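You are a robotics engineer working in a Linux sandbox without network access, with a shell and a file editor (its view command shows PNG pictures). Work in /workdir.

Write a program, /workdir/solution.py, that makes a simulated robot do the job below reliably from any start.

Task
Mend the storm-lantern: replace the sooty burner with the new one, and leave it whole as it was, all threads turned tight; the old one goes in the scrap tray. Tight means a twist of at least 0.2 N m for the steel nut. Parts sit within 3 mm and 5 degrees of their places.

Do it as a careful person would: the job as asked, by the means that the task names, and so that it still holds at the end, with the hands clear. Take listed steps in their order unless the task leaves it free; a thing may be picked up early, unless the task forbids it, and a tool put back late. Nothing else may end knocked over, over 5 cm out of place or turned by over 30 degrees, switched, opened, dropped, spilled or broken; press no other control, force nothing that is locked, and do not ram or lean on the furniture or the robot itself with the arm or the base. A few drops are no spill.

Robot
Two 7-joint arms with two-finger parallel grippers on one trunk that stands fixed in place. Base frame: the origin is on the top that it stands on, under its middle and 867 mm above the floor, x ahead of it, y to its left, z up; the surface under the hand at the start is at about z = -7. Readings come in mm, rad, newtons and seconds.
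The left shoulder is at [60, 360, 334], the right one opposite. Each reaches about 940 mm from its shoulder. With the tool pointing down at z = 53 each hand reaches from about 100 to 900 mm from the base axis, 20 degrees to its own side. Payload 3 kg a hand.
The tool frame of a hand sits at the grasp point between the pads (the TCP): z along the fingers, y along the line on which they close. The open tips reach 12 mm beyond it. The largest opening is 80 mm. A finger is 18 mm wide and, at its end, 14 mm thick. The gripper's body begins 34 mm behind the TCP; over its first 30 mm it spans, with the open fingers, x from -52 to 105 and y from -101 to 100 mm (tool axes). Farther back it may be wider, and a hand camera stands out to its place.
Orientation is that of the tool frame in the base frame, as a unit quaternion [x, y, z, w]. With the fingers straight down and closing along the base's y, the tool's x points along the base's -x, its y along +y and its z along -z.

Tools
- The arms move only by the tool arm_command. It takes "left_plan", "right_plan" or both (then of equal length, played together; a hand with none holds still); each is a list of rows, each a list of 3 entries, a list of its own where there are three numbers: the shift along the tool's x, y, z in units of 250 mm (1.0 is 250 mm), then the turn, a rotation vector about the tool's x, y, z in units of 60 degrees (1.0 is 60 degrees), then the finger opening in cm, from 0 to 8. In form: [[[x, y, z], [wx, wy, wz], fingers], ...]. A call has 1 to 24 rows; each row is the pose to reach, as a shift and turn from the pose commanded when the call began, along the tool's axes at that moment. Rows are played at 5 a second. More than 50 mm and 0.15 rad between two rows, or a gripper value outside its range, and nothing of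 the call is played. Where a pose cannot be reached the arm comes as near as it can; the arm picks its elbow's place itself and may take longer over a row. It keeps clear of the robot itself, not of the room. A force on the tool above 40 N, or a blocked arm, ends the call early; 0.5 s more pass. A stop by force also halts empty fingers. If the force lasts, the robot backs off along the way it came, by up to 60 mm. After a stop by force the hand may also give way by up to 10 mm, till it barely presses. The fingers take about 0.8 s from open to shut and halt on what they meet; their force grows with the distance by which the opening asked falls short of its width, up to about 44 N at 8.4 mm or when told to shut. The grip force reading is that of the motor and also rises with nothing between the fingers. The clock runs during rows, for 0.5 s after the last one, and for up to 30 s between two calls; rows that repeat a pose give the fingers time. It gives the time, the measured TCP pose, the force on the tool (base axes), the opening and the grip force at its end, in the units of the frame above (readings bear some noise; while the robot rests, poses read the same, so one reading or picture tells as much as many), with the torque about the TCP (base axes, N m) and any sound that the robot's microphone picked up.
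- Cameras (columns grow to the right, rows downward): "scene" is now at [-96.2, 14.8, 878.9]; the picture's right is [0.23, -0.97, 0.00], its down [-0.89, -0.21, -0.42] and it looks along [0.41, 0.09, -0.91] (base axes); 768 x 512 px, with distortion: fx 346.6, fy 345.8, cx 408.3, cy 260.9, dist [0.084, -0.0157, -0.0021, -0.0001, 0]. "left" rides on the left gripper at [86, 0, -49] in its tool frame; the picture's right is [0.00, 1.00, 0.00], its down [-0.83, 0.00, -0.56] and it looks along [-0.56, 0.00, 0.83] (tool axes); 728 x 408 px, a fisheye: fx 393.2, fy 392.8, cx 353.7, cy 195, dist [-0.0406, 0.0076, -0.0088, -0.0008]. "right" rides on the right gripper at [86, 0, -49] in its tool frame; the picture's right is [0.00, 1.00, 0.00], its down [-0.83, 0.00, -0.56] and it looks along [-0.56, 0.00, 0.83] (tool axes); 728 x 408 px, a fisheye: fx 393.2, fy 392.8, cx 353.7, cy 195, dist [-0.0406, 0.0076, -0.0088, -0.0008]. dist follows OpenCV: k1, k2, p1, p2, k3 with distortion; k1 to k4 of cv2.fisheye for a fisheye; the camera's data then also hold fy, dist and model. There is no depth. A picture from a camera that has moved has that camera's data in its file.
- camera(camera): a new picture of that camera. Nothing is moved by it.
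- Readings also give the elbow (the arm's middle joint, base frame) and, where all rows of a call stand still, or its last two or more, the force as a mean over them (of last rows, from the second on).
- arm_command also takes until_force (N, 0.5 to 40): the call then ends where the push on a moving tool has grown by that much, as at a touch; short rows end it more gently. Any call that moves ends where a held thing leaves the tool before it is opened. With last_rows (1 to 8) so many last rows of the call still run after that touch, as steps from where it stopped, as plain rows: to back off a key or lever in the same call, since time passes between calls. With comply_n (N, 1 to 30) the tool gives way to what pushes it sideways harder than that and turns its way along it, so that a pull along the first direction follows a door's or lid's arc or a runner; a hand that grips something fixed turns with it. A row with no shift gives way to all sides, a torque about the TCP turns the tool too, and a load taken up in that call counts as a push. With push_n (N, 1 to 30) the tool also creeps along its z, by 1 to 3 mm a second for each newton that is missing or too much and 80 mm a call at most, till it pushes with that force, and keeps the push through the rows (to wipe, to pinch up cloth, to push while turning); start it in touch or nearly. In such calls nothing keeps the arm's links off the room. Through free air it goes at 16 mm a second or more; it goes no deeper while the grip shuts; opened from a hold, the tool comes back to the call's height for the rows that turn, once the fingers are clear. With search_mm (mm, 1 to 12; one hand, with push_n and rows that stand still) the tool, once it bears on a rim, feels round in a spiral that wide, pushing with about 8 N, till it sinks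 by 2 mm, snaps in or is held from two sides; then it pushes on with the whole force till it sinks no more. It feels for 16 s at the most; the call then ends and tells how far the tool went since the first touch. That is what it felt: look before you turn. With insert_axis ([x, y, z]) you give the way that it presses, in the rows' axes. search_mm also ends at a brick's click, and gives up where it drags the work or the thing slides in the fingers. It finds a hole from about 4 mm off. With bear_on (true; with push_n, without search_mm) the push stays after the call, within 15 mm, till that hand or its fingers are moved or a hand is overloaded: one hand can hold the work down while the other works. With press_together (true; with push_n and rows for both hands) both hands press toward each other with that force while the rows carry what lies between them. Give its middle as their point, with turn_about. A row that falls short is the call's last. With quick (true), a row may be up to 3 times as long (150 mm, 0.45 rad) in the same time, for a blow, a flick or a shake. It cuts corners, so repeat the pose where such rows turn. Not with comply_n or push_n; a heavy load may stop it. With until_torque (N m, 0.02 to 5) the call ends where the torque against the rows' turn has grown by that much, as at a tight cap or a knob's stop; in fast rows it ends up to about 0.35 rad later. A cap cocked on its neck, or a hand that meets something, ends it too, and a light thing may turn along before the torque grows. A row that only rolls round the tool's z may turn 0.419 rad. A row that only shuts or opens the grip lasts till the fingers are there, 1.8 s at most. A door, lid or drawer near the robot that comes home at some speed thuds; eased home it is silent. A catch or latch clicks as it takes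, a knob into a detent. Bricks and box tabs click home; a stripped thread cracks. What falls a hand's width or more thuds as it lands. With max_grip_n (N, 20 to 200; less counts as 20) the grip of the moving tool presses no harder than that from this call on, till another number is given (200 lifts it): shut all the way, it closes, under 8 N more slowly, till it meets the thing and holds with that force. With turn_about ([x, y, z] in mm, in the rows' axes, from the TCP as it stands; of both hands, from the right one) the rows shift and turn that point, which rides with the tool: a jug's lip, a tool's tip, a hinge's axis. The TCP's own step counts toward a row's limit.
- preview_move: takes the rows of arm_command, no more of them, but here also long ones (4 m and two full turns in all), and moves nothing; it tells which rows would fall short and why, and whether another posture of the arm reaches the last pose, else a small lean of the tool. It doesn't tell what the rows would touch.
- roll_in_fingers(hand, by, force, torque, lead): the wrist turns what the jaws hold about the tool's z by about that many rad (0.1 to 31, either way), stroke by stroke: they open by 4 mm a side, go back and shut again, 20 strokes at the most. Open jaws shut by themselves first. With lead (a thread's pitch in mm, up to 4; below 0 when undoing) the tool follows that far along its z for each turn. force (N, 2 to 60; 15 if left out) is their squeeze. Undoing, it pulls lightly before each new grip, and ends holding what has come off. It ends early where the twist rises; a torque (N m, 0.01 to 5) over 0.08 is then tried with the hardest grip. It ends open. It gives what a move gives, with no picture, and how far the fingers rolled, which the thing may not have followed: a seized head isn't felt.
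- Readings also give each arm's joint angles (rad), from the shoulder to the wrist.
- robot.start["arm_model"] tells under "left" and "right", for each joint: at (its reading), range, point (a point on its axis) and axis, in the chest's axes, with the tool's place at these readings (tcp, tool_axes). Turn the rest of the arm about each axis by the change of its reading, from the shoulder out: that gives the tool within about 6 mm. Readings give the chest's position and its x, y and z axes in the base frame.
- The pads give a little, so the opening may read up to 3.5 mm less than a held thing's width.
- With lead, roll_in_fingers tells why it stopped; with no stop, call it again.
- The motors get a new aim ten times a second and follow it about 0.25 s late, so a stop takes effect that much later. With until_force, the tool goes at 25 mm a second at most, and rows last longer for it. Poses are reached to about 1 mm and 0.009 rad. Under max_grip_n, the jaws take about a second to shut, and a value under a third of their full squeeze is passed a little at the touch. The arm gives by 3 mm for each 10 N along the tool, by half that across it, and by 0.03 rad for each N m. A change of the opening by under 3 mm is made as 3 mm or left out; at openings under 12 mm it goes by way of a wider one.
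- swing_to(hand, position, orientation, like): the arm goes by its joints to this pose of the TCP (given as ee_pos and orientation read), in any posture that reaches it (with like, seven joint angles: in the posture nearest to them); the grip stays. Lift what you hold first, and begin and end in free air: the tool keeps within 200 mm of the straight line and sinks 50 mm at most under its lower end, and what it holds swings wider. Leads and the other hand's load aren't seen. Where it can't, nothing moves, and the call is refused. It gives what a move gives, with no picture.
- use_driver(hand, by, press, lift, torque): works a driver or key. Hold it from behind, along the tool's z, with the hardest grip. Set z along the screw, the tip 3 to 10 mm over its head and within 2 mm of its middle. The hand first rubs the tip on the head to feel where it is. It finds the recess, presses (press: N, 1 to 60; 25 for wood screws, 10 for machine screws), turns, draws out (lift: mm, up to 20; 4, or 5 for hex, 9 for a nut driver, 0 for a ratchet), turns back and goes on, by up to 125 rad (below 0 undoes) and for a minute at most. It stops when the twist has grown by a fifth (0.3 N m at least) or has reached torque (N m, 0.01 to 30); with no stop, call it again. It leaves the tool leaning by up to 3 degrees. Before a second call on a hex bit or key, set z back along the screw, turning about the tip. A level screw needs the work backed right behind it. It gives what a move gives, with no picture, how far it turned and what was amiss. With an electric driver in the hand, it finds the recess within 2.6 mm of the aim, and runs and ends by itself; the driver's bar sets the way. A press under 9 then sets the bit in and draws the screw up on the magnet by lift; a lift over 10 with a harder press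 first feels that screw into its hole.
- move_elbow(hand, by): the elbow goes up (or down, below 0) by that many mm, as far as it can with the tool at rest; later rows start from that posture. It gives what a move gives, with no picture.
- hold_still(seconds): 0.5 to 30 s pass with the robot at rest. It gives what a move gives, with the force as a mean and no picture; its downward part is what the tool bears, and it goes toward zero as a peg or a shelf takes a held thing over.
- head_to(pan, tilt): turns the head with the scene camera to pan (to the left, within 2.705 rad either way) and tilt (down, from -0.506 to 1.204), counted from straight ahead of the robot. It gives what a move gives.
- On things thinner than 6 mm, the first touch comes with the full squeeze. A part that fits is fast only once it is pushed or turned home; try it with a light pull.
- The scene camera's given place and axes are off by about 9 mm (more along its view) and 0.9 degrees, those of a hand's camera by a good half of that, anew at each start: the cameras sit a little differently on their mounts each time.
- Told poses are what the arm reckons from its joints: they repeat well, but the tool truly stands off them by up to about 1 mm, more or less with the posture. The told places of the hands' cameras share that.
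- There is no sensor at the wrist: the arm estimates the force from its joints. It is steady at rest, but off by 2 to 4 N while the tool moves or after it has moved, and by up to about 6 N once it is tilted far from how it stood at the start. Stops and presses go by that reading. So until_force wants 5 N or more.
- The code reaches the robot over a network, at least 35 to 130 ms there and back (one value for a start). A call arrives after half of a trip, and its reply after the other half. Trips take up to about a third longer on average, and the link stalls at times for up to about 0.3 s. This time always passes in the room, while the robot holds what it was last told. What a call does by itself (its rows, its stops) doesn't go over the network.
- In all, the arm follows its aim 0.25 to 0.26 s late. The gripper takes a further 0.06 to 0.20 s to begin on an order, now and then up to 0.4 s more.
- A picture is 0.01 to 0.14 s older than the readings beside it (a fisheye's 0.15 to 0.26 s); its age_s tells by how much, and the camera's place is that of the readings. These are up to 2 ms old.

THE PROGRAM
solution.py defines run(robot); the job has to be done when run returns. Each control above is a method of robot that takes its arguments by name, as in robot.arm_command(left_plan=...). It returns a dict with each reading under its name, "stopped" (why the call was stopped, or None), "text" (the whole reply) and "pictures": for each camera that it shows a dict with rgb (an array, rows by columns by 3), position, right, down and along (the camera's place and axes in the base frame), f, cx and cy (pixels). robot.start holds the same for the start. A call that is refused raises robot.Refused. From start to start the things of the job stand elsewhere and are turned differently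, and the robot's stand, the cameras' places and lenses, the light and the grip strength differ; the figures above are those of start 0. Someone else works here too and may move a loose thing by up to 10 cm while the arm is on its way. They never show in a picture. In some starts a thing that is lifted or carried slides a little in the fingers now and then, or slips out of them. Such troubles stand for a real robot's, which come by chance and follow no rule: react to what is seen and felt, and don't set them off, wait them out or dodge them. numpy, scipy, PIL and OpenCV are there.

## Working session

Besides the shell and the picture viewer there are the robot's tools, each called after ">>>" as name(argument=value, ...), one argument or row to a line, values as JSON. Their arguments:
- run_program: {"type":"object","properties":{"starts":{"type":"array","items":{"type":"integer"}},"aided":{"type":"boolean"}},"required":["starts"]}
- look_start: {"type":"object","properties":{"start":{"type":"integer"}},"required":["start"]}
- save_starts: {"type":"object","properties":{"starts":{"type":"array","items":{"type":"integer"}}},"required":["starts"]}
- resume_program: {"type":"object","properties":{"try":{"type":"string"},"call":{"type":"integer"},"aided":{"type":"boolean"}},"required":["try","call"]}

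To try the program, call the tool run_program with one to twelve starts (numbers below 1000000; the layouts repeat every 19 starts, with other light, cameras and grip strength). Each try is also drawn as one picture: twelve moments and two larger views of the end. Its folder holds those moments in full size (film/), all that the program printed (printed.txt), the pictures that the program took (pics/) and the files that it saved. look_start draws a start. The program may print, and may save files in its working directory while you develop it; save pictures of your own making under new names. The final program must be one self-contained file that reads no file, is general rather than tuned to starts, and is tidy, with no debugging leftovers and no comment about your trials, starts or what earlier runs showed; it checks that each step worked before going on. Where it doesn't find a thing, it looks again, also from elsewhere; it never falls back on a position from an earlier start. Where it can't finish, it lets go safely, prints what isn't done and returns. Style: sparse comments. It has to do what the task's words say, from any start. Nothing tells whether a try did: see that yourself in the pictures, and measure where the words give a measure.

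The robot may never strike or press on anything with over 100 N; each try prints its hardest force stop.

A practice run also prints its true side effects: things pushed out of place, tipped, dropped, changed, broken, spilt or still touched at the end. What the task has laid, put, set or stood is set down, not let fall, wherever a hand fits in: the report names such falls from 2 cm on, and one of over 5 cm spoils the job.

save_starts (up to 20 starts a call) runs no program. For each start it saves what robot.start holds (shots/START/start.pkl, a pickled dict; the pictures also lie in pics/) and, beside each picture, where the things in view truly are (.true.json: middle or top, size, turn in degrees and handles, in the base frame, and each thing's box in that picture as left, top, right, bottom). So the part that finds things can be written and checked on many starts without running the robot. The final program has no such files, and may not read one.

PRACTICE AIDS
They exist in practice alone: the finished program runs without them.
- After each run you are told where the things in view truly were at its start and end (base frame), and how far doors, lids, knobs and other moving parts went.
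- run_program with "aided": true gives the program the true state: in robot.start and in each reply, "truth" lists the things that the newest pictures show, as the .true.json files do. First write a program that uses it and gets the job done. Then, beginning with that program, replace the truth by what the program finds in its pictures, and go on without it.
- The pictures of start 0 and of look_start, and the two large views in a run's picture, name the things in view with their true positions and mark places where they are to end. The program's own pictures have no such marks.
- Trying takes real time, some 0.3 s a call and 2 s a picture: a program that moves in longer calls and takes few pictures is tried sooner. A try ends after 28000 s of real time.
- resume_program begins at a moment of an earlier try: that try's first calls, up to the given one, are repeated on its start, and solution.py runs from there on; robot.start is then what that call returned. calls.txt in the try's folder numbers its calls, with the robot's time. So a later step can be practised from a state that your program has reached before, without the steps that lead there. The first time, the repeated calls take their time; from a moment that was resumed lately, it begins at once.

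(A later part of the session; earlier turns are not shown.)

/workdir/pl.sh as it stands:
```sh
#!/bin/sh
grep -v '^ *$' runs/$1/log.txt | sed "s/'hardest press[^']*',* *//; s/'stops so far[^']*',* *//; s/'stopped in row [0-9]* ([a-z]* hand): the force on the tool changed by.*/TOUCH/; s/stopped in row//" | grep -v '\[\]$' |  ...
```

```bash
cd /workdir && sed -n 341,700p src/d_job.py
```

```text
        if not arm.move(raised(hand, -16), step=1.8, until_force=7):
            arm.refuse(f'nothing took the weight of the {part.name}')
        # A touch that comes early by the same height twice in a row is the table's after all.
        before, self.misfit = self.misfit, arm.world[2, 3] - hand[2, 3]
        if self.misfit > 3 and abs(self.misfit - before) > 2:
            arm.move(raised(arm.aim, 20), step=10)
            arm.refuse(f'something lies under the {part.name}')
        self.release(arm, None)

    def release(self, arm, home):
        part = arm.load
        arm.let_go(home)
        arm.move(backed(arm.aim, 36), step=15)
        self.watch(arm, part)


# ---------------------------------------------------------------- the job

TIGHT = 0.22  # N m


class Repair(Handler):
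    def __init__(self, robot):
        lantern = self.lantern = Thing('lantern', TANK, 160)
        self.tray, self.nuts = Thing('scrap tray', TRAY), [Nut(lantern, x) for x in POSTS]
        self.hood = Part('hood', HOOD, lantern, (0, 0, 151.5), 26, 16.5, 16.5, 65, 80)
        self.chimney = Part('chimney', CHIMNEY, lantern, (0, 0, 49), 9, 101, 95, 55, 80, squeeze=20, tilts=(0, 90))
        self.sooty, self.new = (
            Part(name, burner(paint, wick), lantern, (0, 0, 39), 10, 32, 20, 33, 48, tilts=(0, 51, 90, 121))
            for name, paint, wick in (('sooty burner', 'soot', None), ('new burner', 'brass', 'white')))
        fitted = [*self.nuts, self.hood, self.chimney, self.sooty]
        for part in fitted:
            part.pose, part.base, part.lost = raised(part.seat, -THREAD * (part in self.nuts)), self.lantern, False
        super().__init__(robot, [self.lantern, self.tray, self.new, *fitted])
        self.plans = {}

    def steps(self):
        yield 'draw the hands back', self.draw_back
        yield 'find the lantern, the tray and the new burner', self.get_bearings
        yield 'plan where to set things aside', self.allot
        yield 'get the new burner ready', self.prepare
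        yield from self.opening()
        yield 'put the sooty burner in the scrap tray', self.scrap
        yield from self.closing()
        for _ in range(2):
            yield 'make sure that the new burner sits in its socket', self.review

    def opening(self):
        for nut in self.nuts:
            yield 'undo a nut and set it aside', partial(self.unscrew, nut)
        for part in (self.hood, self.chimney):
            yield f'take the {part.name} off', partial(self.remove, part)

    def closing(self):
        for part in (self.new, self.chimney, self.hood):
            yield f'fit the {part.name}', partial(self.install, part)
        for nut in self.nuts:
            yield 'put a nut on and run it down', partial(self.run_down, nut)
        for nut in self.nuts[::-1]:
            yield 'tighten a nut', partial(self.tighten, nut)

    def attempt(self, step):
        """Repeat a step till it tells that it is done."""
        self.detours = 0
        for arm in self.arms:
            arm.refused.clear()
        for _ in range(TRIES):
            try:
                for arm in self.arms:
                    arm.recover()
                for thing in self.things:
                    if thing.lost and thing.pose is not None:
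                        self.locate(thing)
                if step():
                    return
            except (Setback, self.active.robot.Refused) as trouble:
                print(f'Trying again: {trouble}')
        raise Failure('it went wrong too often')

    def draw_back(self):
        for arm in self.arms:
            arm.draw_back()
        return True

    def get_bearings(self):
        views = self.survey()
        self.locate(self.lantern, views)
        for arm in sorted(self.arms, key=lambda arm: arm is not self.active):
            self.calibrate(arm)
        for thing in (self.new, self.tray):
            thing.lost = find(views, thing, self.others(thing), self.bench) == 0
        self.bench.chart(views, self.scene, self.lantern)
        for thing in (self.new, self.tray):
            self.locate(thing, views)
        return True

    def calibrate(self, arm):
        """Find how the camera sits on the hand, from looks at the lantern from all round."""
        views, target = [], self.lantern.centre
        away, middle = unit((target - arm.shoulder) * (1, 1, 0)), bearing(target - arm.shoulder) - 45 * arm.sign
        for turn, pitch in ((0, 25), (-60, 0), (-120, 0), (60, 0), (120, 0)):
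            options = [(abs(slant - pitch) / 5 + abs(out) / 60 + rise / 50, arm,
                        backed(hand_pose(target + out * away, middle + turn, slant), 90 + rise))
                       for slant in (0, 25) for out in (0, 50, -50, 100) for rise in (0, 50)]
            _, _, pose = self.choose(options, 80, self.obstacles())
            if pose is not None:
                with suppress(Setback):
                    self.travel(arm, pose)
                    views.append(arm.snap())
        mount = arm.camera.pose
        free = {self.lantern: (9, 9, 9, .01, .01, 9), arm.camera: (4, 4, 4, .6, .6, .6)}
        fit(views, free, self.scene, (18, 14) + COARSE)
        if len(views) < 3 or min(match([view], self.lantern, self.scene) for view in views) < SURE:
            arm.camera.pose, self.lantern.lost = mount, True
            raise Setback('the looks at the lantern do not agree')

    def allot(self):
        """Before anything is set aside, book the room that the hands and the hood will need."""
        fitted, hood = [thing for thing in self.things if thing.base is self.lantern], self.hood
        for part, pose in ((self.new, self.new.goal), (self.sooty, raised(self.tray.world, 4))):
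            self.book(part, pose, self.grasps(part, pose, fitted))
        best = np.inf, hood.world
        for (arm, *_), (cost, hand) in sorted(self.grasps(hood, hood.world, fitted).items(), key=lambda item: item[1][0])[:6]:
            extra, pose = self.best_place(hood, arm, inv(hood.world) @ hand, {arm: 0})
            best = min(best, (2 * cost + extra, pose), key=FIRST)
        self.plans[hood] = self.grasps(hood, best[1], fitted)
        self.book(hood, best[1], self.plans[hood])
        return True

    def prepare(self):
        """While the table is still clear, stand the new burner where the hand that will fit it can take it."""
        part = self.new
        onward = self.grasps(part, part.goal, [thing for thing in self.things if thing.base is self.lantern])
        if part.base is None:
            key, hand = self.best_grasp(part, onward)
            if key in onward or not onward or self.detours > 4:
                self.book(part, part.world, {key: (0, hand)})
                return True
            self.take(part, onward)
        self.set_aside(part, onward)

    def remove(self, part):
        if part.base is self.lantern:
            self.take(part, self.plans.get(part))
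        self.unload()
        return True

    def scrap(self):
        part, floor = self.sooty, raised(self.tray.world, 4)
        if part.base is None and (np.abs(carry(inv(floor), part.centre)[:2]) < (48, 38)).all():
            return True
        if part.base not in self.arms:
            self.take(part, self.grasps(part, floor))
        options = [(0, part.base, turned(floor, spin) @ inv(part.pose)) for spin in range(0, 360, 10)]
        _, _, hand = self.choose(options, part.gap, self.obstacles())
        if hand is None:
            self.set_aside(part, self.grasps(part, floor))
        else:
            self.set_down(part, hand, self.tray)

    def install(self, part):
        if part.base is self.lantern:
            return True
        if part.base is None:
            self.take(part, self.grasps(part, part.goal))
        arm, seat = part.base, part.goal
        options = [(0, arm, turned(seat, spin) @ inv(part.pose)) for spin in range(0, 360, 4 if part.round else 360)]
        _, _, hand = self.choose(options, part.gap, self.obstacles())
        if hand is None:
            self.set_aside(part, self.grasps(part, seat))
        else:
            self.insert(part, inv(self.lantern.world) @ hand @ part.pose)

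    def insert(self, part, place):
        """Lower the held part into its place, feeling round a little where it lands too high."""
        def hand(x=0, y=0):
            return self.lantern.world @ place @ frame((x, y, 0)) @ inv(part.pose)

        arm = part.base
        for height in (max(part.depth + 45, self.lantern.top + 15 - place[2, 3]), part.depth + 10):
            self.travel(arm, raised(hand(), height), hand())
            self.watch(arm, self.lantern)
        for offset in ((0, 0), (1.1, 0), (-1.1, 0), (0, 1.1), (0, -1.1), (2.2, 0), (-2.2, 0)):
            home = hand(*offset)
            arm.settle(raised(home, part.depth + 2))
            arm.move(raised(home, 1.5 if part in self.nuts else -1), step=2, until_force=7)
            if arm.world[2, 3] - home[2, 3] < 4.5:
                return self.release(arm, self.lantern)
            arm.move(raised(home, part.depth + 10), step=5)
            self.watch(arm, self.lantern)
        self.set_aside(part)
        raise Setback(f'the {part.name} did not go into its place')

    def stroke(self, nut, short):
        """The longest turn that one grip can give the nut: its angle, the arm, and its clockwise end.
        The fingers have room to open at its ends; all along it if it may be cut short."""
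        points, options = self.obstacles(nut), []
        for pitch, arm in product((0, 20, -15, 30), self.arms):
            if pitch and any(option[0] > (60 if short else 170) for option in options):
                break
            middle = bearing(nut.centre - arm.shoulder) - 45 * arm.sign
            poses = [hand_pose(nut.centre, middle + 4 * k, pitch) for k in range(-37, 38)]
            roomy = [hand_gaps(raised(pose, -3 * short), nut.gap, points).min() > 1.2 for pose in poses]
            free = [self.effort(arm, pose) + self.effort(arm, backed(pose, 36)) < np.inf
                    and (wide or not short and hand_gaps(pose, nut.width, points).min() > 1)
                    for pose, wide in zip(poses, roomy)]
            for _, span in groupby(range(len(poses)), free.__getitem__):
                ends = [k for k in span if free[k] and roomy[k]]
                if ends:
                    options.append((4 * (ends[-1] - ends[0]), arm, poses[ends[0]]))
        if short and not any(option[0] > 45 for option in options):
            return self.stroke(nut, False)
        if not any(option[0] > 30 for option in options):
            self.stuck('no hand can turn the nut')
        return max(options, key=lambda option: option[0] * (1.4 if option[1] is self.active else 1))

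    def grip_nut(self, nut, sense, squeeze, short=False):
        """Grip the nut afresh for a turn in that sense; give the arm and the angle that it has room for."""
        angle, arm, hand = self.stroke(nut, short)
        hand = turned(hand, angle * (sense < 0))
        if apart(arm.aim, backed(hand, 36))[0] < 4:
            arm.revolve(arm.polar(hand)[5] - arm.polar(arm.aim)[5])
        self.close_in(arm, nut, hand)
        if not -1 < nut.turns - nut.sunk < 1.8:
            nut.turns = min(nut.sunk + .6, THREAD)
            raise Setback('the nut has not followed its thread')
        arm.grip(nut, squeeze)
        return arm, angle

    @staticmethod
    def turn_nut(arm, nut, angle):
        yaw = arm.polar(arm.world)[5]
        try:
            arm.revolve(angle, angle / 360)
        finally:
            nut.wind((yaw - arm.polar(arm.world)[5]) / 360)

    def leave_nut(self, arm, nut):
        """Open no wider than the hood's cap allows."""
        room = hand_gaps(arm.aim, nut.width, self.obstacles(nut))[0]
        arm.fingers(float(np.clip(nut.width + 2 * room - 3, nut.width + 4, nut.gap)))
        arm.move(backed(arm.aim, 36), step=20 if room > 6 else 4)
        arm.gap = nut.gap

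    def unscrew(self, nut):
        while nut.base is self.lantern:
            arm, angle = self.grip_nut(nut, 1, 200 if nut.turns > THREAD - .1 else 30)
            self.turn_nut(arm, nut, angle)
            if nut.turns > -.2:
                self.leave_nut(arm, nut)
            else:
                self.lift(arm, nut)
        return self.remove(nut)

    def run_down(self, nut):
        if nut.base is not self.lantern:
            nut.turns = 0
            return self.install(nut)
        while nut.turns < THREAD - .15:
            left = 360 * (THREAD - .1 - nut.turns)
            arm, angle = self.grip_nut(nut, -1, 20, short=left < 300)
            if nut.turns < 1.5:
                arm.move(raised(arm.aim, -.6))
            self.turn_nut(arm, nut, -min(angle, left))
            self.leave_nut(arm, nut)
        return True

    def tighten(self, nut):
        """Turn in short steps, pressing the lantern onto the table, till the twist has been felt for a while."""
        arm, angle = self.grip_nut(nut, -1, 200, short=True)
        arm.move(raised(arm.aim, -4))
        idle, stood, felt = arm.twist, self.lantern.pose, 0
        for _ in range(angle // 8):
            arm.revolve(-8, turn=4)
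            felt += arm.twist - idle > TIGHT
            track([arm.snap()], self.lantern, self.lantern.spread(3, .1), self.scene)
            dragged = apart(stood, self.lantern.pose)[1] > 4
            if dragged or felt > 6:
                break
        self.leave_nut(arm, nut)
        self.watch(arm, nut)
        return (dragged or felt > 3) and nut.sunk > THREAD - 1.5

    def review(self):
        """Look at the new burner through the glass; if it has jumped out of its socket, fit it anew."""
        for _ in range(3):
            self.new.pose = self.new.seat
            views = self.look_at(self.new)
            if not views:
                return True
            self.follow(views, self.lantern)
            score = track(views, self.new, self.new.spread(1, 1), self.scene)
            wick = views[0].project(carry(self.new.world, [[self.new.solids[-1].middle - UP]]))
            if score + sample(likeness(views[0].tones(), 'steel'), wick).item() / 2 > .42:
                return True
            self.active.refused.append(self.active.aim)
        print('The new burner is out of its socket: opening the lantern again')
        for _, step in self.opening():
            self.attempt(step)
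        self.lose(self.new)
        for _, step in self.closing():
            self.attempt(step)
        return True

    def finish(self):
        """Put down whatever is still held and take the hands away."""
        for _ in range(TRIES):
            with suppress(Setback):
                for arm in self.arms:
                    arm.recover()
                self.unload()
        for arm in 2 * self.arms:
            with suppress(Setback):
                self.park(arm)


def run(robot):
    job = Repair(robot)
    steps = list(job.steps())
    try:
        while steps:
            job.attempt(steps[0][1])
            steps.pop(0)
    except Failure as trouble:
        print(f'Stopped: {trouble}. Not done: ' + '; '.join(name for name, _ in steps))
    job.finish()
```

```bash
cd /workdir && cat dev/sm.sh; dev/sm.sh 020 2>&1 | cut -c1-200 | head -120
```

```text
#!/bin/bash
cd /workdir
for d in runs/$1_start*; do r=${d#runs/}; echo "== $r"; ./pl.sh $r ${2:-170} | grep -E 'Trying|Stopped|leant|blocked|preview|review #|thud|Traceback|Error|REFUSED|sound|out of its' | uniq | head -${3:-14}; done
== 020_start50
Trying again: the hand met something
Trying again: a pose was out of reach
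Trying again: something lies under the nut
Trying again: the hand met something
Trying again: no hand can get at the sooty burner
Stopped: it went wrong too often. Not done: put the sooty burner in the scrap tray; fit the new burner; fit the chimney; fit the hood; put a nut on and run it down; put a
== 020_start51
 196.5 preview right hand would fall short: row 1, 2, 3 (row 1: the arm would meet the other arm; short by 119.0 mm and 0.0 rad; another posture of the arm reaches the la
Trying again: the arm cannot get there
Trying again: the new burner is not where it was
 657.2 #363 left [224.2 -4.7 310.3] f [2.2, 1.2, -0.9] ['heard: thud', ' 6 (left hand): the held thing left the tool; the commanded pose is now the measured one']
Trying again: the chimney left the fingers
Trying again: the nut left the fingers
1422.6 review #874 new burner [224 -1 61] err [-0.7 -0.8 -0.7] s0.43
1422.6 review #875 new burner [224 -1 61] err [-0.7 -0.6 -0.6] s0.47
== 020_start52
Trying again: something lies under the nut
Trying again: something lies under the chimney
Trying again: the sooty burner left the fingers
Trying again: no hand can get at the sooty burner
Stopped: it went wrong too often. Not done: put the sooty burner in the scrap tray; fit the new burner; fit the chimney; fit the hood; put a nut on and run it down; put a
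== 020_start53
Trying again: the new burner left the fingers
Trying again: a pose was out of reach
 566.2 REFUSED swing_to it found no way there; nothing moved
Trying again: the nut left the fingers
Trying again: the sooty burner is not where it was
Trying again: 3 (right hand): the force on the tool passed its limit at 86 N (the readings are from after the stop); the commanded pose is now the measured one
Trying again: 3 (right hand): the force on the tool passed its limit at 46 N (the readings are from after the stop); the commanded pose is now the measured one
Trying again: 3 (right hand): the force on the tool passed its limit at 57 N (the readings are from after the stop); the commanded pose is now the measured one
Trying again: 12 (right hand): the force on the tool passed its limit at 174 N (the readings are from after the stop); the commanded pose is now the measured one
Trying again: 12 (right hand): the force on the tool passed its limit at 125 N (the readings are from after the stop); the commanded pose is now the measured one
Trying again: 12 (right hand): the force on the tool passed its limit at 43 N (the readings are from after the stop); the commanded pose is now the measured one
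Trying again: 11 (right hand): the force on the tool passed its limit at 49 N (the readings are from after the stop); the commanded pose is now the measured one
Trying again: 10 (right hand): the force on the tool passed its limit at 58 N (the readings are from after the stop); the commanded pose is now the measured one
Trying again: no hand can get at the sooty burner
== 020_start54
Trying again: the new burner has moved
Trying again: the hand met something
Trying again: the nut has not followed its thread
Trying again: a pose was out of reach
Trying again: the nut has not followed its thread
Trying again: 11 (left hand): the held thing left the tool; the commanded pose is now the measured one
Trying again: the lantern is not where it was
Trying again: 8 (left hand): the held thing left the tool; the commanded pose is now the measured one
Trying again: the lantern is not where it was
Trying again: the lantern has moved
Trying again: the hand met something
Trying again: the nut has not followed its thread
The new burner is out of its socket: opening the lantern again
Trying again: no hand can get at the new burner
== 020_start55
Trying again: a pose was out of reach
1298.8 review #783 new burner [245 5 70] err [0.7 -0.6 -0.8] s0.45
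1298.8 review #784 new burner [245 5 70] err [1.4 -0.7 -0.8] s0.43
== 020_start56
Trying again: the new burner is not where it was
Trying again: something lies under the new burner
1541.9 review #877 new burner [243 115 64] err [0.2 -0.6 -0.3] s0.33
1541.9 review #878 new burner [243 115 64] err [0.1 -0.6 -0.3] s0.33
== 020_start60
1273.4 review #778 new burner [272 104 69] err [-0.1 0.1 -0.9] s0.43
1273.4 review #779 new burner [272 104 69] err [-0. 0.1 -0.9] s0.44
== 020_start61
 536.5 REFUSED swing_to it found no way there; nothing moved
1272.5 review #818 new burner [224 192 68] err [-0.5 -0.6 -0.8] s0.47
1272.5 review #819 new burner [224 192 68] err [-0.6 -1. -0.5] s0.46
== 020_start65
 190.4 #95 left [170.1 290.7 20.1] f [-2.1, 2.8, -1.3] ['the left forearm leant on something, up to 44 N', ' 1 (left hand): the arm was blocked (forearm on something outs
Trying again: 1 (left hand): the arm was blocked (forearm on something outside); the commanded pose is now the measured one
 200.5 #96 left [169.3 290.3 321.6] f [-1.0, 1.3, -2.4] ['the left forearm leant on something, up to 19 N']
Trying again: the nut is not where it was
1407.6 review #845 new burner [276 40 62] err [-0.2 -0.1 -1.2] s0.47
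1407.6 review #846 new burner [276 40 62] err [-0.2 -0. -1.2] s0.46
== 020_start66
Trying again: the sooty burner left the fingers
Trying again: no hand can get at the sooty burner
Stopped: it went wrong too often. Not done: put the sooty burner in the scrap tray; fit the new burner; fit the chimney; fit the hood; put a nut on and run it down; put a
== 020_start68
Trying again: a pose was out of reach
Trying again: the hood is not where it was
1256.7 review #789 new burner [259 54 64] err [0.1 -0.7 -0.7] s0.44
1256.7 review #790 new burner [259 54 64] err [0.1 -0.7 -0.6] s0.43
```

```bash
cd /workdir && cat dev/hook.py | head -120; cat pl.sh dev/ctx.sh; cat dev/rp.py; cat dev/sh.py; ls runs/020_start50 | head -20
```

```text
# ======== dev hook
import pickle, time, traceback
np.set_printoptions(precision=1, suppress=True, linewidth=220)
LOG, STATE = [], dict(truth=[], clock=0, t0=time.time())
NAMES = {'lantern': ('red lantern tank', 92.7), 'hood': ('red lantern hood', 21.5), 'nut': ('steel nut', 7.5), 'chimney': ('glass chimney', 55), 'sooty burner': ('sooty burner', 23), 'new burner': ('new burner', 23), 'scrap tray': ('scrap tray', 11)}
def err(t):
    n, h = NAMES[t.name]
    if t.pose is None: return t.name + ' None'
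    c = carry(t.world, UP * h)
    ts = sorted([x for x in STATE['truth'] if x['name'] == n and 'centre' in x], key=lambda x: norm(c - x['centre']))
    if not ts: return '%s at %s y%.1f t%.0f' % (t.name, c, bearing(t.world[:3, 0]), t.tilt)
    x = ts[0]
    return '%s %s err %s' % (t.name, np.array(x['centre'], int), c - x['centre']) + ('' if t.round else ' yaw %d e%.1f' % (x['yaw'], wrap(bearing(t.world[:3, 0]) - x['yaw'], 180))) + (' tilt %.0f/%d' % (t.tilt, x.get('tilt', 0)) if t.tilt > .6 or x.get('tilt') else '')
import builtins
OUT = open('log.txt', 'w')
def print(*a): builtins.print(*a, file=OUT, flush=True)
def say(*a): print('%6.1f' % STATE['clock'], *a)
class Spy:
    def __init__(s, r): s.r, s.start, s.Refused, s.n = r, r.start, r.Refused, 0
    def __getattr__(s, name):
        def call(**k):
            s.n += 1
            try: rep = getattr(s.r, name)(**k)
            except s.Refused as e: say('REFUSED', name, str(e)[:150]); raise
            if rep.get('truth'): STATE['truth'] = rep['truth']
            STATE['clock'] = rep.get('clock', STATE['clock']); STATE['n'] = s.n
            if name == 'arm_command':
                side = 'left' if 'left_plan' in k else 'right'
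                LOG.append(dict(kind='call', n=s.n, side=side, args=k, rep={a: b for a, b in rep.items() if a != 'pictures'}))
                extra = [l for l in rep['text'].split('\n') if not l.startswith(('clock', 'left_', 'right_', 'chest', 'head ', 'left joints', 'right joints', 'hardest press', 'stops so far'))]
                if extra or rep['stopped']: say('   #%d' % s.n, side, np.array(rep[side + '_ee_pos']), 'f', rep[side + '_wrist_force'], [e[:110] for e in extra])
            if name == 'swing_to': say('   swing', k['hand'][0], np.array(rep[k['hand'] + '_joint angles']), np.array(rep[k['hand'] + '_ee_pos'], int), rep['stopped'] or '')
            if name == 'preview_move' and 'fall short' in rep['text']: say('   preview', rep['text'][:200].replace('\n', ' '))
            return rep
        return call
def wrap_method(cls, name, after):
    old = getattr(cls, name)
    def new(self, *a, **k):
        out = None
        try:
            out = old(self, *a, **k)
            return out
        finally:
            try: after(self, out, *a, **k)
            except Exception: traceback.print_exc()
    setattr(cls, name, new)
def state():
    j = STATE['job']
    return [(t.name, t.pose, getattr(t.base, 'name', getattr(t.base, 'side', None)), t.lost) for t in j.things]
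def on_snap(arm, v):
    STATE['view'] = v
    LOG.append(dict(kind='pic', n=STATE['n'], side=arm.side, lens={k: x for k, x in v.lens.items() if k != 'rgb'}, tool=v.tool, camera=arm.camera.pose, opening=arm.opening, truth=STATE['truth'], before=state()))
def on_watch(j, out, arm, t, *a, **k):
    v = [STATE['view']]; [l for l in LOG if l['kind'] == 'pic'][-1]['after'] = state()
    ts = list(dict.fromkeys([x for x in (t.base, t, arm.load) if isinstance(x, Thing)]))
    say('  watch #%d' % STATE['n'], arm.side[0], ' | '.join('%s s%.2f' % (err(x), match(v, x, [x] + j.others(x))) + (' rel %s' % carry(x.pose, UP * x.height) if x.base else '') for x in ts))
wrap_method(Arm, 'snap', on_snap)
wrap_method(Handler, 'watch', on_watch)
wrap_method(Handler, '__init__', lambda j, o, *a: STATE.update(job=j))
wrap_method(Handler, 'locate', lambda j, o, t, *a: say(' located #%d' % STATE['n'], 'LOST' * t.lost, err(t), 's%.2f' % match([STATE['view']], t, [t] + j.others(t)) if t.pose is not None else ''))
wrap_method(Repair, 'review', lambda j, o: say(' review #%d' % STATE['n'], err(j.new), 's%.2f' % match([STATE['view']], j.new, j.scene)))
plain_find = find
def find(views, t, *a, **k):
    s = plain_find(views, t, *a, **k); say('  find #%d' % STATE['n'], len(views), 's%.2f' % s, err(t)); return s
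wrap_method(Repair, 'calibrate', lambda j, o, arm: say(' calibrated', arm.side, arm.camera.pose[:3, 3], rotvec(arm.camera.pose), err(j.lantern)))
wrap_method(Repair, 'attempt', lambda j, o, step: say('DONE #%d' % STATE['n'], getattr(step, 'func', step).__name__, [getattr(a, 'name', a) for a in getattr(step, 'args', [])], 'real %.0f' % (time.time() - STATE['t0'])))
wrap_method(Bench, 'chart', lambda b, o, *a: LOG.append(dict(kind='bench', **vars(b))))
def on_grip(arm, o, part, *a):
    rep = [l for l in LOG if l['kind'] == 'call'][-1]['rep']
    say('  grip #%d' % STATE['n'], arm.side[0], arm.world[:3, 3], 'off', (arm.world - arm.aim)[:3, 3], 'yaw %.0f lean %.0f' % (arm.polar(arm.world)[5], norm(arm.polar(arm.world)[3:5])), 'w', arm.opening, 'gf', rep[arm.side + '_finger_force'], 'f', np.array(rep[arm.side + '_wrist_force']), 'elb %.0f' % rep[arm.side + '_elbow'][2], err(part))
wrap_method(Arm, 'grip', on_grip)
wrap_method(Arm, 'revolve', lambda arm, o, angle, *a, **k: arm.opening < 28 and say('  turn', angle, 'w', arm.opening, 'tz', arm.twist, [(int(x['centre'][2]), int(x['yaw'])) for x in STATE['truth'] if x['name'] in ('steel nut', 'red lantern tank')]))
plain_run = run
def run(robot):
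    try:
        plain_run(Spy(robot))
    except Exception:
        print(traceback.format_exc())
    finally:
        pickle.dump(LOG, open('log.pkl', 'wb'))
#!/bin/sh
grep -v '^ *$' runs/$1/log.txt | sed "s/'hardest press[^']*',* *//; s/'stops so far[^']*',* *//; s/'stopped in row [0-9]* ([a-z]* hand): the force on the tool changed by.*/TOUCH/; s/stopped in row//" | grep -v '\[\]$' | sed 's/  */ /g; s/\[ /[/g; s/ \]/]/g' | cut -c1-${2:-210}
#!/bin/bash
cd /workdir; ./pl.sh $1 ${5:-200} | awk -v p="$2" -v b=$3 -v e=$4 '$0 ~ p && !f {f=NR} {a[NR]=$0} END {for(i=f-b;i<=f+e;i++) print a[i]}'
import pickle, glob, sys, time
exec(''.join(open('src/'+f).read() for f in ('a_geom.py','b_vision.py','c_arm.py','d_job.py')))
from PIL import Image, ImageDraw
np.set_printoptions(precision=1, suppress=True, linewidth=200)
class Run:
    def __init__(s, name):
        s.log=pickle.load(open(f'runs/{name}/log.pkl','rb')); s.pics=[l for l in s.log if l['kind']=='pic']
        fs=sorted([f for f in glob.glob(f'runs/{name}/pics/*.png') if '/000_' not in f],key=lambda f:int(f.split('/')[-1].split('_')[0]))
        for l,f in zip(s.pics,fs): l['file']=f
        if len(fs)!=len(s.pics): print('pics',len(fs),len(s.pics))
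        class R: start=pickle.load(open('shots/1/start.pkl','rb'))
        s.job=Repair(R); s.by={l['n']:l for l in s.pics}
        for l in s.log:
            if l['kind']=='bench': vars(s.job.bench).update(l)
    def state(s, st):
        j=s.job
        for t,(n,p,b,lost) in zip(j.things,st):
            t.pose,t.lost=p,lost; t.base={None:None,'lantern':j.lantern,'left':j.arms[0],'right':j.arms[1]}[b]
    def view(s, l, when='before', final_cam=False):
        l=s.by[l] if isinstance(l,int) else l
        a=s.job.arms[l['side']=='right']; a.world=l['tool']; a.camera.pose=[p for p in s.pics if p['side']==l['side']][-1]['camera'] if final_cam else l['camera']
        s.state(l.get(when,l['before'])); s.arm=a
        for b in s.job.arms: b.load=next((t for t in s.job.things if t.base is b),None)
        rgb=cv2.imdecode(l['png'],1) if 'png' in l else np.array(Image.open(l['file']).convert('RGB'))
        v=View(dict(l['lens'],rgb=rgb),l['tool'],a.camera,l['opening']); v.l=l; return v
    def draw(s, v, things=None, rot=True):
        im=v.lens['rgb'].copy()
        for t in things if things is not None else s.job.scene:
            _,uv,nm,pt=outline(v,t,s.job.scene); _,w=nearest_edges(v,uv,nm,pt,1.5)
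            for p,x in zip(uv,w): cv2.circle(im,tuple(np.round(p).astype(int)),1,(int(255*(1-x)),int(255*x),0),-1)
        return Image.fromarray(im).rotate(180*rot)
def sheet(ims,cols,sc=1,out='v/a.png'):
    ims=[i.resize((int(i.width*sc),int(i.height*sc)),Image.LANCZOS) for i in ims]; w=max(i.width for i in ims); h=max(i.height for i in ims)
    W=Image.new('RGB',(w*cols,h*((len(ims)+cols-1)//cols)))
    for k,i in enumerate(ims): W.paste(i,((k%cols)*w,(k//cols)*h))
    W.save(out)
def bench_pic(r):
    V=[r.view(l,final_cam=True) for l in r.pics[:4]]; j=r.job
    r.state(next(l for l in r.pics if 'after' in l)['after']); B=j.bench=Bench(); B.chart(V,j.scene,j.lantern); r.B=B
    im=np.nan_to_num(np.dstack([top_view(V,[v.rgb[...,c] for v in V],B.table) for c in range(3)])); im2=im*.6; im2[...,1]+=(B.bare&(np.abs(B.overhang(GRID))>3))*90
    for p in B.clutter[::-1]:
        i,k=((p[:2]-GRID[0,0])/CELL).astype(int); im2[i:i+2,k:k+2]=(p[2]*.65,0,200)
    return Image.fromarray(np.hstack([im[::-1,::-1],im2[::-1,::-1]]).clip(0,255).astype(np.uint8))
exec(open('dev/rp.py').read())
r=Run(sys.argv[1]); ims=[]
crop='c' in sys.argv
for n in [int(a) for a in sys.argv[2:] if a.isdigit()]:
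    n=min(r.by,key=lambda k:abs(k-n)); v=r.view(n,'after'); a,b=Image.fromarray(v.lens['rgb']).rotate(180),r.draw(v)
    if crop: a,b=[x.crop((254,40,494,220)).resize((720,540),Image.LANCZOS) for x in (a,b)]
    ims+=[a,b]
sheet(ims,2,1)
calls.txt
film
film.png
log.pkl
log.txt
pics
printed.txt
solution.py
```

```bash
cd /workdir && ./pl.sh 020_start50 150 | uniq | tail -50
```

```text
 431.1 grip #233 r [266.7 -144.9 188.3] off [0.2 -0.1 -0.] yaw -57 lean 0 w 26.4 gf 27.7 f [-1.1 0.3 2.2] elb 644 nut [267 -145 180] err [-0.5 0.2 0.3
 434.1 turn 240 w 26.4 tz 0.02 [(98, -56), (13, 43), (181, -175)]
 441.2 watch #238 r lantern [236 -100 98] err [0.2 1.2 -0.1] yaw -56 e0.7 s0.45 | nut [267 -145 181] err [-0.6 0. 0.2] s0.66 rel [-55.1 1.4 184.]
 447.8 grip #243 r [266.1 -145.6 188.9] off [-0.3 -0.6 -0.3] yaw -57 lean 0 w 26.4 gf 27.4 f [1.1 -0.6 2.2] elb 641 nut [266 -146 181] err [0.4 1. 0.2
 450.8 turn 240 w 26.4 tz 0.03 [(98, -56), (13, 43), (182, 65)]
 457.9 watch #248 r lantern [236 -100 98] err [0.2 1.2 -0.1] yaw -56 e0.7 s0.43 | nut [266 -146 182] err [0.2 0.6 -0.3] s0.64 rel [-55.4 1.8 184.5]
 463.4 grip #252 r [266.1 -145.1 189.6] off [-0.1 0.3 -0.1] yaw -57 lean 0 w 26.4 gf 27.3 f [1.2 0. 2.8] elb 638 nut [266 -146 182] err [0.2 0.6 -0.3]
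 466.4 turn 240 w 26.4 tz -0.1 [(98, -56), (13, 43), (182, -55)]
 474.0 watch #257 r lantern [236 -100 98] err [0.2 1.2 -0.1] yaw -56 e0.7 s0.45 | nut [267 -146 182] err [-0.7 0.7 0.5] s0.65 rel [-55.4 1.7 185.3]
 480.4 grip #262 r [266.3 -145.1 190.5] off [-0. 0.2 -0.] yaw -57 lean 0 w 26.4 gf 28.1 f [0.3 -1.4 2.1] elb 634 nut [266 -146 182] err [0.3 0.7 0.5]
 483.4 turn 240 w 26.4 tz 0.03 [(98, -56), (13, 43), (183, -175)]
 490.5 watch #267 r lantern [235 -100 98] err [1.2 1.2 -0.1] yaw -56 e0.7 s0.45 | nut [266 -146 183] err [-0.1 0.5 0.2] s0.66 rel [-55.3 2.1 186.]
 496.8 grip #272 r [266. -145.5 191.4] off [0.1 0. 0.2] yaw -57 lean 0 w 26.4 gf 27.8 f [0.7 -1.6 0.8] elb 629 nut [266 -146 183] err [-0.1 0.5 0.2]
 499.8 turn 240 w 26.4 tz -0.02 [(98, -56), (13, 43), (184, 66)]
 508.4 watch #278 r lantern [235 -101 98] err [1.2 2.2 -0.1] yaw -56 e0.7 s0.47 | nut [266 -146 184] err [-0.4 0.3 -0.2] s0.68 rel [-55.3 2.4 186.7]
 513.0 grip #281 r [265.7 -145.3 192.2] off [0.1 0.4 0.4] yaw -57 lean 0 w 26.4 gf 27.7 f [0.8 -1.6 2.] elb 624 nut [266 -146 184] err [-0.4 0.3 -0.2]
 516.0 turn 240 w 26.4 tz 0.14 [(98, -56), (13, 43), (184, -54)]
 524.5 watch #287 r lantern [235 -101 98] err [1.2 2.2 -0.1] yaw -56 e0.7 s0.47 | nut [265 -146 184] err [0.3 0.4 0.6] s0.69 rel [-55.1 2.7 187.4]
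 529.9 grip #291 r [265.4 -145.5 193.1] off [0.1 0.1 0.5] yaw -57 lean 0 w 26.4 gf 28.3 f [1.1 -0.3 1.9] elb 618 nut [266 -146 185] err [-0.7 0.4 -0.4
 532.9 turn 240 w 26.4 tz 0.01 [(98, -56), (13, 43), (185, -174)]
 546.2 watch #299 r nut [300 121 75] err [0.3 1.1 -0.7] tilt 0/1 s0.62 rel [-1.2 0. 1.]
 551.5 #301 right [300. 119. 17.6] f [0.6, -0.7, 2.7] [TOUCH
Trying again: something lies under the nut
 558.8 watch #305 r nut [339 79 75] err [0.8 0.4 -0.8] tilt 0/1 s0.64 rel [-1.2 -0. 0.9]
 564.8 #307 right [339.9 79.2 12.3] f [-0.4, 0.9, 1.6] [TOUCH
 567.3 watch #310 r nut [339 79 4] err [0.7 0.3 -0.6] s0.50
 567.3 DONE #310 unscrew ['nut'] real 863
 576.9 swing r [0.5 -0.5 -1.2 1.9 -0.4 1.5 0.1] [379 -769 450] 
 584.8 watch #318 l lantern [235 -101 98] err [-0.4 0.3 -0.2] yaw -56 e-0.3 s0.75 | hood [235 -101 178] err [-0.5 0.4 0.4] yaw -56 e-0.3 s0.74 rel [0.
 586.4 watch #320 l lantern [235 -101 98] err [-0.2 0.6 -0.2] yaw -56 e-0.4 s0.69 | hood [235 -101 178] err [-0.3 0.7 0.2] yaw -56 e-0.2 s0.66 rel [0.
 593.2 grip #325 l [234.3 -100.1 173.4] off [-0.4 0.2 0.2] yaw -56 lean 0 w 65.0 gf 27.0 f [0.2 -0.7 1.8] elb 641 hood [235 -101 178] err [-0.3 0.7 0.
 604.4 watch #332 l hood [359 -340 97] err [0.2 0.7 -0.2] yaw -150 e0.1 s0.63 rel [-1. -0. 0.1]
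 610.6 #334 left [360.4 -339.6 21.9] f [0.1, -1.5, 0.9] [TOUCH
 613.2 watch #337 l hood [360 -340 27] err [-0.3 -0.1 -0.1] yaw -150 e0.0 s0.70
 613.2 DONE #337 remove ['hood'] real 919
 618.6 watch #341 l lantern [235 -101 98] err [-0.4 0.5 -0.2] yaw -56 e-0.3 s0.62 | chimney [235 -100 110] err [-0.3 -0.3 -0.4] s0.55 rel [0.1 -0.1 15
 621.2 watch #343 l lantern [235 -101 98] err [0.1 0.3 -0.2] yaw -56 e-0.5 s0.61 | chimney [235 -100 110] err [0.1 -0.3 -0.2] s0.52 rel [0.3 -0.2 150.
 629.8 grip #348 l [235.1 -100.4 155.3] off [-0. -0.1 -0.5] yaw -98 lean 0 w 55.8 gf 17.7 f [0.2 -0.4 0.4] elb 636 chimney [235 -100 110] err [0.1 -0.
 641.4 watch #355 l chimney [180 20 130] err [0.7 0.1 0.1] s0.47 rel [0.6 -0.3 -0.6]
 648.4 #357 left [179.9 19.4 106.] f [-0.5, -0.2, -0.8] [TOUCH
 651.1 watch #360 l chimney [180 20 61] err [-0.3 0.1 -0.] s0.59
 651.1 DONE #360 remove ['chimney'] real 991
 658.8 watch #364 l lantern [235 -101 98] err [0.3 0.5 -0.2] yaw -56 e-0.3 s0.76 | sooty burner [235 -101 67] err [1.8 -0.4 -4.6] s0.36 rel [-1.6 -0.8
 661.2 watch #366 l lantern [235 -101 98] err [-0.1 0.2 -0.3] yaw -56 e0.3 s0.69 | sooty burner [235 -101 67] err [0.2 0.4 -4.7] s0.45 rel [-0.1 -0.3 
 666.5 #370 left [235.3 -100.7 74.6] f [-0.5, -0.1, 1.5] [TOUCH
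Trying again: the hand met something
Trying again: no hand can get at the sooty burner
 667.7 DONE #371 scrap [] real 1068
Stopped: it went wrong too often. Not done: put the sooty burner in the scrap tray; fit the new burner; fit the chimney; fit the hood; put a nut on an
 708.7 swing l [0.5 -0.5 -1.2 1.9 -0.4 1.5 0.1] [379 770 449] 
```

```bash
cd /workdir && dev/ctx.sh 020_start52 'sooty burner left the' 8 14 190; echo; dev/ctx.sh 020_start66 'sooty burner left the' 8 14 190
```

```text
 586.5 watch #323 l chimney [380 -160 122] err [0.1 -0.4 3.] tilt 0/1 s0.61 rel [-0.1 0. -3.2]
 593.3 #325 left [380.2 -160.5 100.6] f [0.8, 0.6, 3.1] [TOUCH
 596.0 watch #328 l chimney [381 -160 55] err [0.1 -0.4 0.2] s0.68
 596.0 DONE #328 remove ['chimney'] real 893
 602.6 watch #332 l lantern [242 -85 101] err [0.6 -0.7 -0.2] yaw -82 e-0.0 s0.72 | sooty burner [242 -85 70] err [0.8 -0.6 0.1] s0.43 rel [-0. -0.2 71.]
 604.7 watch #334 l lantern [242 -85 101] err [0.4 -0.7 -0.3] yaw -82 e-0.0 s0.69 | sooty burner [242 -85 70] err [1.7 -1.8 -2.1] s0.51 rel [-1.4 -1.1 68.9]
 611.7 grip #339 l [243.5 -86.9 77.8] off [-0.2 -0.1 0.9] yaw -46 lean 0 w 33.0 gf 26.6 f [0.2 2.2 4.6] elb 610 sooty burner [242 -86 70] err [1.7 -0.8 -2.1]
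 614.9 #342 left [243.1 -86.3 176.7] f [1.5, 1.0, 0.0] [' 4 (left hand): the held thing left the tool; the commanded pose is now the measured one']
Trying again: the sooty burner left the fingers
 620.2 find #347 1 s0.33 sooty burner [235 -79 74] err [4.9 -15.9 -3.6] tilt 0/67
 629.5 swing l [0.6 -0.4 -0.1 2.2 0.2 1.8 0.5] [344 160 420] 
 635.4 swing l [-0.2 -0.5 -0.1 2.3 -0.2 1.8 -0.2] [344 479 419] 
 641.2 swing l [0.5 -0.5 -1.2 1.9 -0.4 1.5 0.1] [380 769 449] 
 646.5 swing r [-0.2 -0.5 -0.1 2.3 -0.2 1.8 -0.2] [343 -479 420] 
 650.0 find #370 4 s0.39 sooty burner [235 -79 74] err [-5. 5. -5.3] tilt 90/67
 666.0 swing r [0.5 -0.5 -1.2 1.9 -0.4 1.5 0.1] [379 -770 449] 
 674.8 swing l [1.2 -0.3 -0. 2.3 -0. 1.1 -1.2] [223 -67 369] 
 676.8 find #379 1 s0.42 sooty burner [235 -79 74] err [-4.4 -3. 1.8] tilt 51/67
 676.8 located #379 sooty burner [235 -79 74] err [-4.4 -3. 1.8] tilt 51/67 s0.42
Trying again: no hand can get at the sooty burner
Trying again: no hand can get at the sooty burner
Trying again: no hand can get at the sooty burner
Trying again: no hand can get at the sooty burner

 580.2 watch #329 l chimney [360 -160 118] err [0.7 0.3 2.1] s0.49 rel [-0.5 -0. -1.3]
 587.6 #331 left [360.3 -159.6 95.9] f [-2.1, 0.2, 2.3] [TOUCH
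 590.2 watch #334 l chimney [360 -160 49] err [0.6 0.5 1.3] s0.61
 590.2 DONE #334 remove ['chimney'] real 850
 595.9 watch #338 l lantern [219 -134 95] err [1. -0.2 1.3] yaw -65 e0.2 s0.75 | sooty burner [219 -134 64] err [1.1 -0.2 1.3] s0.43 rel [0. -0.1 70.7]
 598.2 watch #340 l lantern [219 -134 95] err [0.7 0. 1.3] yaw -65 e0.4 s0.68 | sooty burner [219 -134 64] err [0.8 -0.3 1.3] s0.58 rel [-0.3 0.1 70.7]
 605.2 grip #345 l [219.6 -134.3 74.] off [-0.2 0. -0.3] yaw -101 lean 0 w 32.7 gf 25.8 f [-0.4 2. 1.6] elb 595 sooty burner [219 -134 64] err [0.8 -0.3 1.3]
 609.1 #348 left [219.4 -134.1 241.7] f [-0.8, 0.5, -2.5] [' 7 (left hand): the held thing left the tool; the commanded pose is now the measured one']
Trying again: the sooty burner left the fingers
 612.7 find #351 1 s0.34 sooty burner [223 -133 67] err [2.7 -11.5 2.8] tilt 51/76
 626.1 swing l [-0.2 -0.5 -0.1 2.3 -0.2 1.8 -0.3] [343 480 419] 
 632.1 swing l [0.5 -0.5 -1.2 1.9 -0.4 1.4 0.1] [380 770 449] 
 637.5 swing r [-0.2 -0.5 -0.1 2.3 -0.2 1.8 -0.3] [344 -480 420] 
 641.2 find #371 4 s0.41 sooty burner [223 -133 67] err [-16.5 -5.8 -2.6] tilt 0/76
 651.9 swing r [0.5 -0.5 -1.2 1.9 -0.4 1.4 0.1] [380 -770 450] 
 661.0 find #378 1 s0.40 sooty burner [223 -133 67] err [2. -6.2 0.2] tilt 91/76
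 661.0 located #378 sooty burner [223 -133 67] err [2. -6.2 0.2] tilt 91/76 s0.40
Trying again: no hand can get at the sooty burner
Trying again: no hand can get at the sooty burner
Trying again: no hand can get at the sooty burner
Trying again: no hand can get at the sooty burner
Trying again: no hand can get at the sooty burner
Trying again: no hand can get at the sooty burner
```

```bash
cd /workdir && dev/ctx.sh 020_start53 'sooty burner is not where' 14 60 200 | grep -v '^Trying again: [0-9]'
```

```text
 847.8 watch #462 r lantern [231 151 94] err [0.6 -0.5 -0.8] yaw -107 e0.4 s0.72 | sooty burner [231 151 63] err [0.7 -2. -2.8] s0.45 rel [-1.4 -0.5 68.7]
 850.3 watch #464 r lantern [231 151 94] err [0.5 -0.5 -0.9] yaw -107 e0.3 s0.70 | sooty burner [231 151 63] err [0.7 -0.8 -1.3] s0.56 rel [-0.3 -0.3 70.3]
 857.3 grip #469 r [231.5 149.9 70.3] off [-0.2 -0.3 -0.4] yaw 109 lean 0 w 32.9 gf 27.7 f [-1.3 1.3 -0.3] elb 586 sooty burner [230 151 63] err [1.7 -0.8 -1.3]
 871.9 watch #476 r sooty burner [359 20 85] err [1.1 -0.5 -0.6] tilt 1/1 s0.70 rel [-1. 0. 0.]
 877.7 #478 right [358.7 18.9 23.4] f [-1.1, 0.5, 0.1] [TOUCH
 880.3 watch #481 r sooty burner [359 19 15] err [0.4 -0.3 -0.1] s0.85
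 892.1 swing r [0.5 -0.5 -1.2 1.9 -0.4 1.4 0.1] [380 -769 450] 
 900.1 swing l [1. -0.4 -0.3 2.4 0.3 1. -1.4] [364 30 379] 
 903.4 watch #490 l sooty burner [359 19 15] err [-0.7 -1. -0.5] s0.57
 908.3 grip #493 l [358.8 17.5 11.7] off [0.5 -0.5 0.2] yaw -114 lean 21 w 33.9 gf 29.3 f [-0.7 2.6 0.3] elb 578 sooty burner [360 19 15] err [-1.7 -1. -0.5]
 916.1 watch #499 l scrap tray [270 -164 12] err [-1.6 -1.4 0.8] yaw -89 e-0.2 s0.68 | sooty burner [269 -165 99] err [0.1 -1.7 -0.4] tilt 2/0 s0.72 rel [-4.7 -0. -10.9]
 922.2 #501 left [268.6 -165.1 25.] f [0.5, 1.5, 1.1] [TOUCH
 924.8 find #504 1 s0.28 sooty burner [265 -152 60] err [-136.7 -64.8 -54.2] tilt 90/0
 924.8 watch #504 l sooty burner [265 -152 60] err [3.7 -13.3 -32.1] s0.07
Trying again: the sooty burner is not where it was
 932.6 find #509 1 s0.37 sooty burner [287 -194 171] err [183.2 -326.1 -157.1] tilt 49/22
 945.2 swing l [0.5 -0.5 -1.2 1.9 -0.4 1.4 0.1] [380 770 449] 
 949.9 swing r [2. -1.2 -1.9 1. -0.5 2.2 0.7] [581 -605 269] 
 950.8 swing r [2. -1.2 -1.8 1. -0.6 2.3 0.8] [581 -604 270] 
 954.6 swing r [0.2 0.4 -0.5 1.5 0.1 1.9 0.] [578 -526 383] stopped (right hand): the force on the tool passed its limit at 74 N (the readings are from after the stop); the commanded pose is now the m
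 955.7 #520 right [581.9 -530.3 378.4] f [-3.2, 1.1, 1.5] [' 3 (right hand): the force on the tool passed its limit at 86 N (the readings are from after the']
 955.7 located #520 LOST sooty burner [397 801 438] err [73.2 -1321.1 -424.1] tilt 49/23 s0.53
 957.3 #521 right [584.9 -549.6 371.1] f [-1.5, 0.9, 3.4] [' 3 (right hand): the force on the tool passed its limit at 46 N (the readings are from after the']
 957.3 located #521 LOST sooty burner [398 800 438] err [72.2 -1320.1 -424.1] tilt 49/23 s0.53
 959.0 #522 right [599.6 -537.1 370.6] f [-2.3, 1.4, 2.8] [' 3 (right hand): the force on the tool passed its limit at 57 N (the readings are from after the']
 959.0 located #522 LOST sooty burner [398 800 437] err [72.2 -1320.1 -423.1] tilt 49/23 s0.53
 964.9 swing r [-0.8 0.5 -0.1 1.3 0.5 2.1 0.6] [504 -694 390] 
 967.2 find #528 1 s0.45 sooty burner [398 800 437] err [84.3 -1311.3 -423.6] tilt 49/23
 967.2 located #528 sooty burner [398 800 437] err [84.3 -1311.3 -423.6] tilt 49/23 s0.45
 979.0 #532 right [483.5 -508. 104.8] f [-2.1, 2.1, 0.5] [' 12 (right hand): the force on the tool passed its limit at 174 N (the readings are from after t']
 990.9 #536 right [483.6 -501.5 107.9] f [-1.7, 1.8, 0.3] [' 12 (right hand): the force on the tool passed its limit at 125 N (the readings are from after t']
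 999.1 swing r [-0.5 -0.3 -0.1 2.1 0.3 1.4 -2.] [480 -526 414] 
1002.2 #542 right [480.9 -526.5 112.3] f [-0.2, 1.7, 0.5] [' 12 (right hand): the force on the tool passed its limit at 43 N (the readings are from after th']
1014.2 #546 right [480.3 -526.7 113.] f [-1.1, 1.2, 0.2] [' 11 (right hand): the force on the tool passed its limit at 49 N (the readings are from after th']
1022.2 #550 right [479. -541.7 133.8] f [-0.1, 2.2, 3.1] [' 10 (right hand): the force on the tool passed its limit at 58 N (the readings are from after th']
Trying again: no hand can get at the sooty burner
1032.0 #554 right [484.5 -508. 107.8] f [-1.4, 1.6, -0.3] [' 12 (right hand): the force on the tool passed its limit at 172 N (the readings are from after t']
1043.8 #558 right [484.6 -501.7 106.1] f [-2.0, 1.8, 1.8] [' 12 (right hand): the force on the tool passed its limit at 128 N (the readings are from after t']
1051.5 swing r [-0.5 -0.3 -0.1 2.1 0.3 1.4 -2.] [480 -526 415] 
1054.7 #564 right [482.8 -525.8 110.9] f [-0.9, 2.1, 1.8] [' 13 (right hand): the force on the tool passed its limit at 111 N (the readings are from after t']
1054.7 DONE #564 scrap [] real 1406
Stopped: it went wrong too often. Not done: put the sooty burner in the scrap tray; fit the new burner; fit the chimney; fit the hood; put a nut on and run it down; put a nut on and run it down; tight
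1063.8 swing r [0.5 -0.5 -1.2 1.9 -0.4 1.4 0.1] [379 -769 449] 
```

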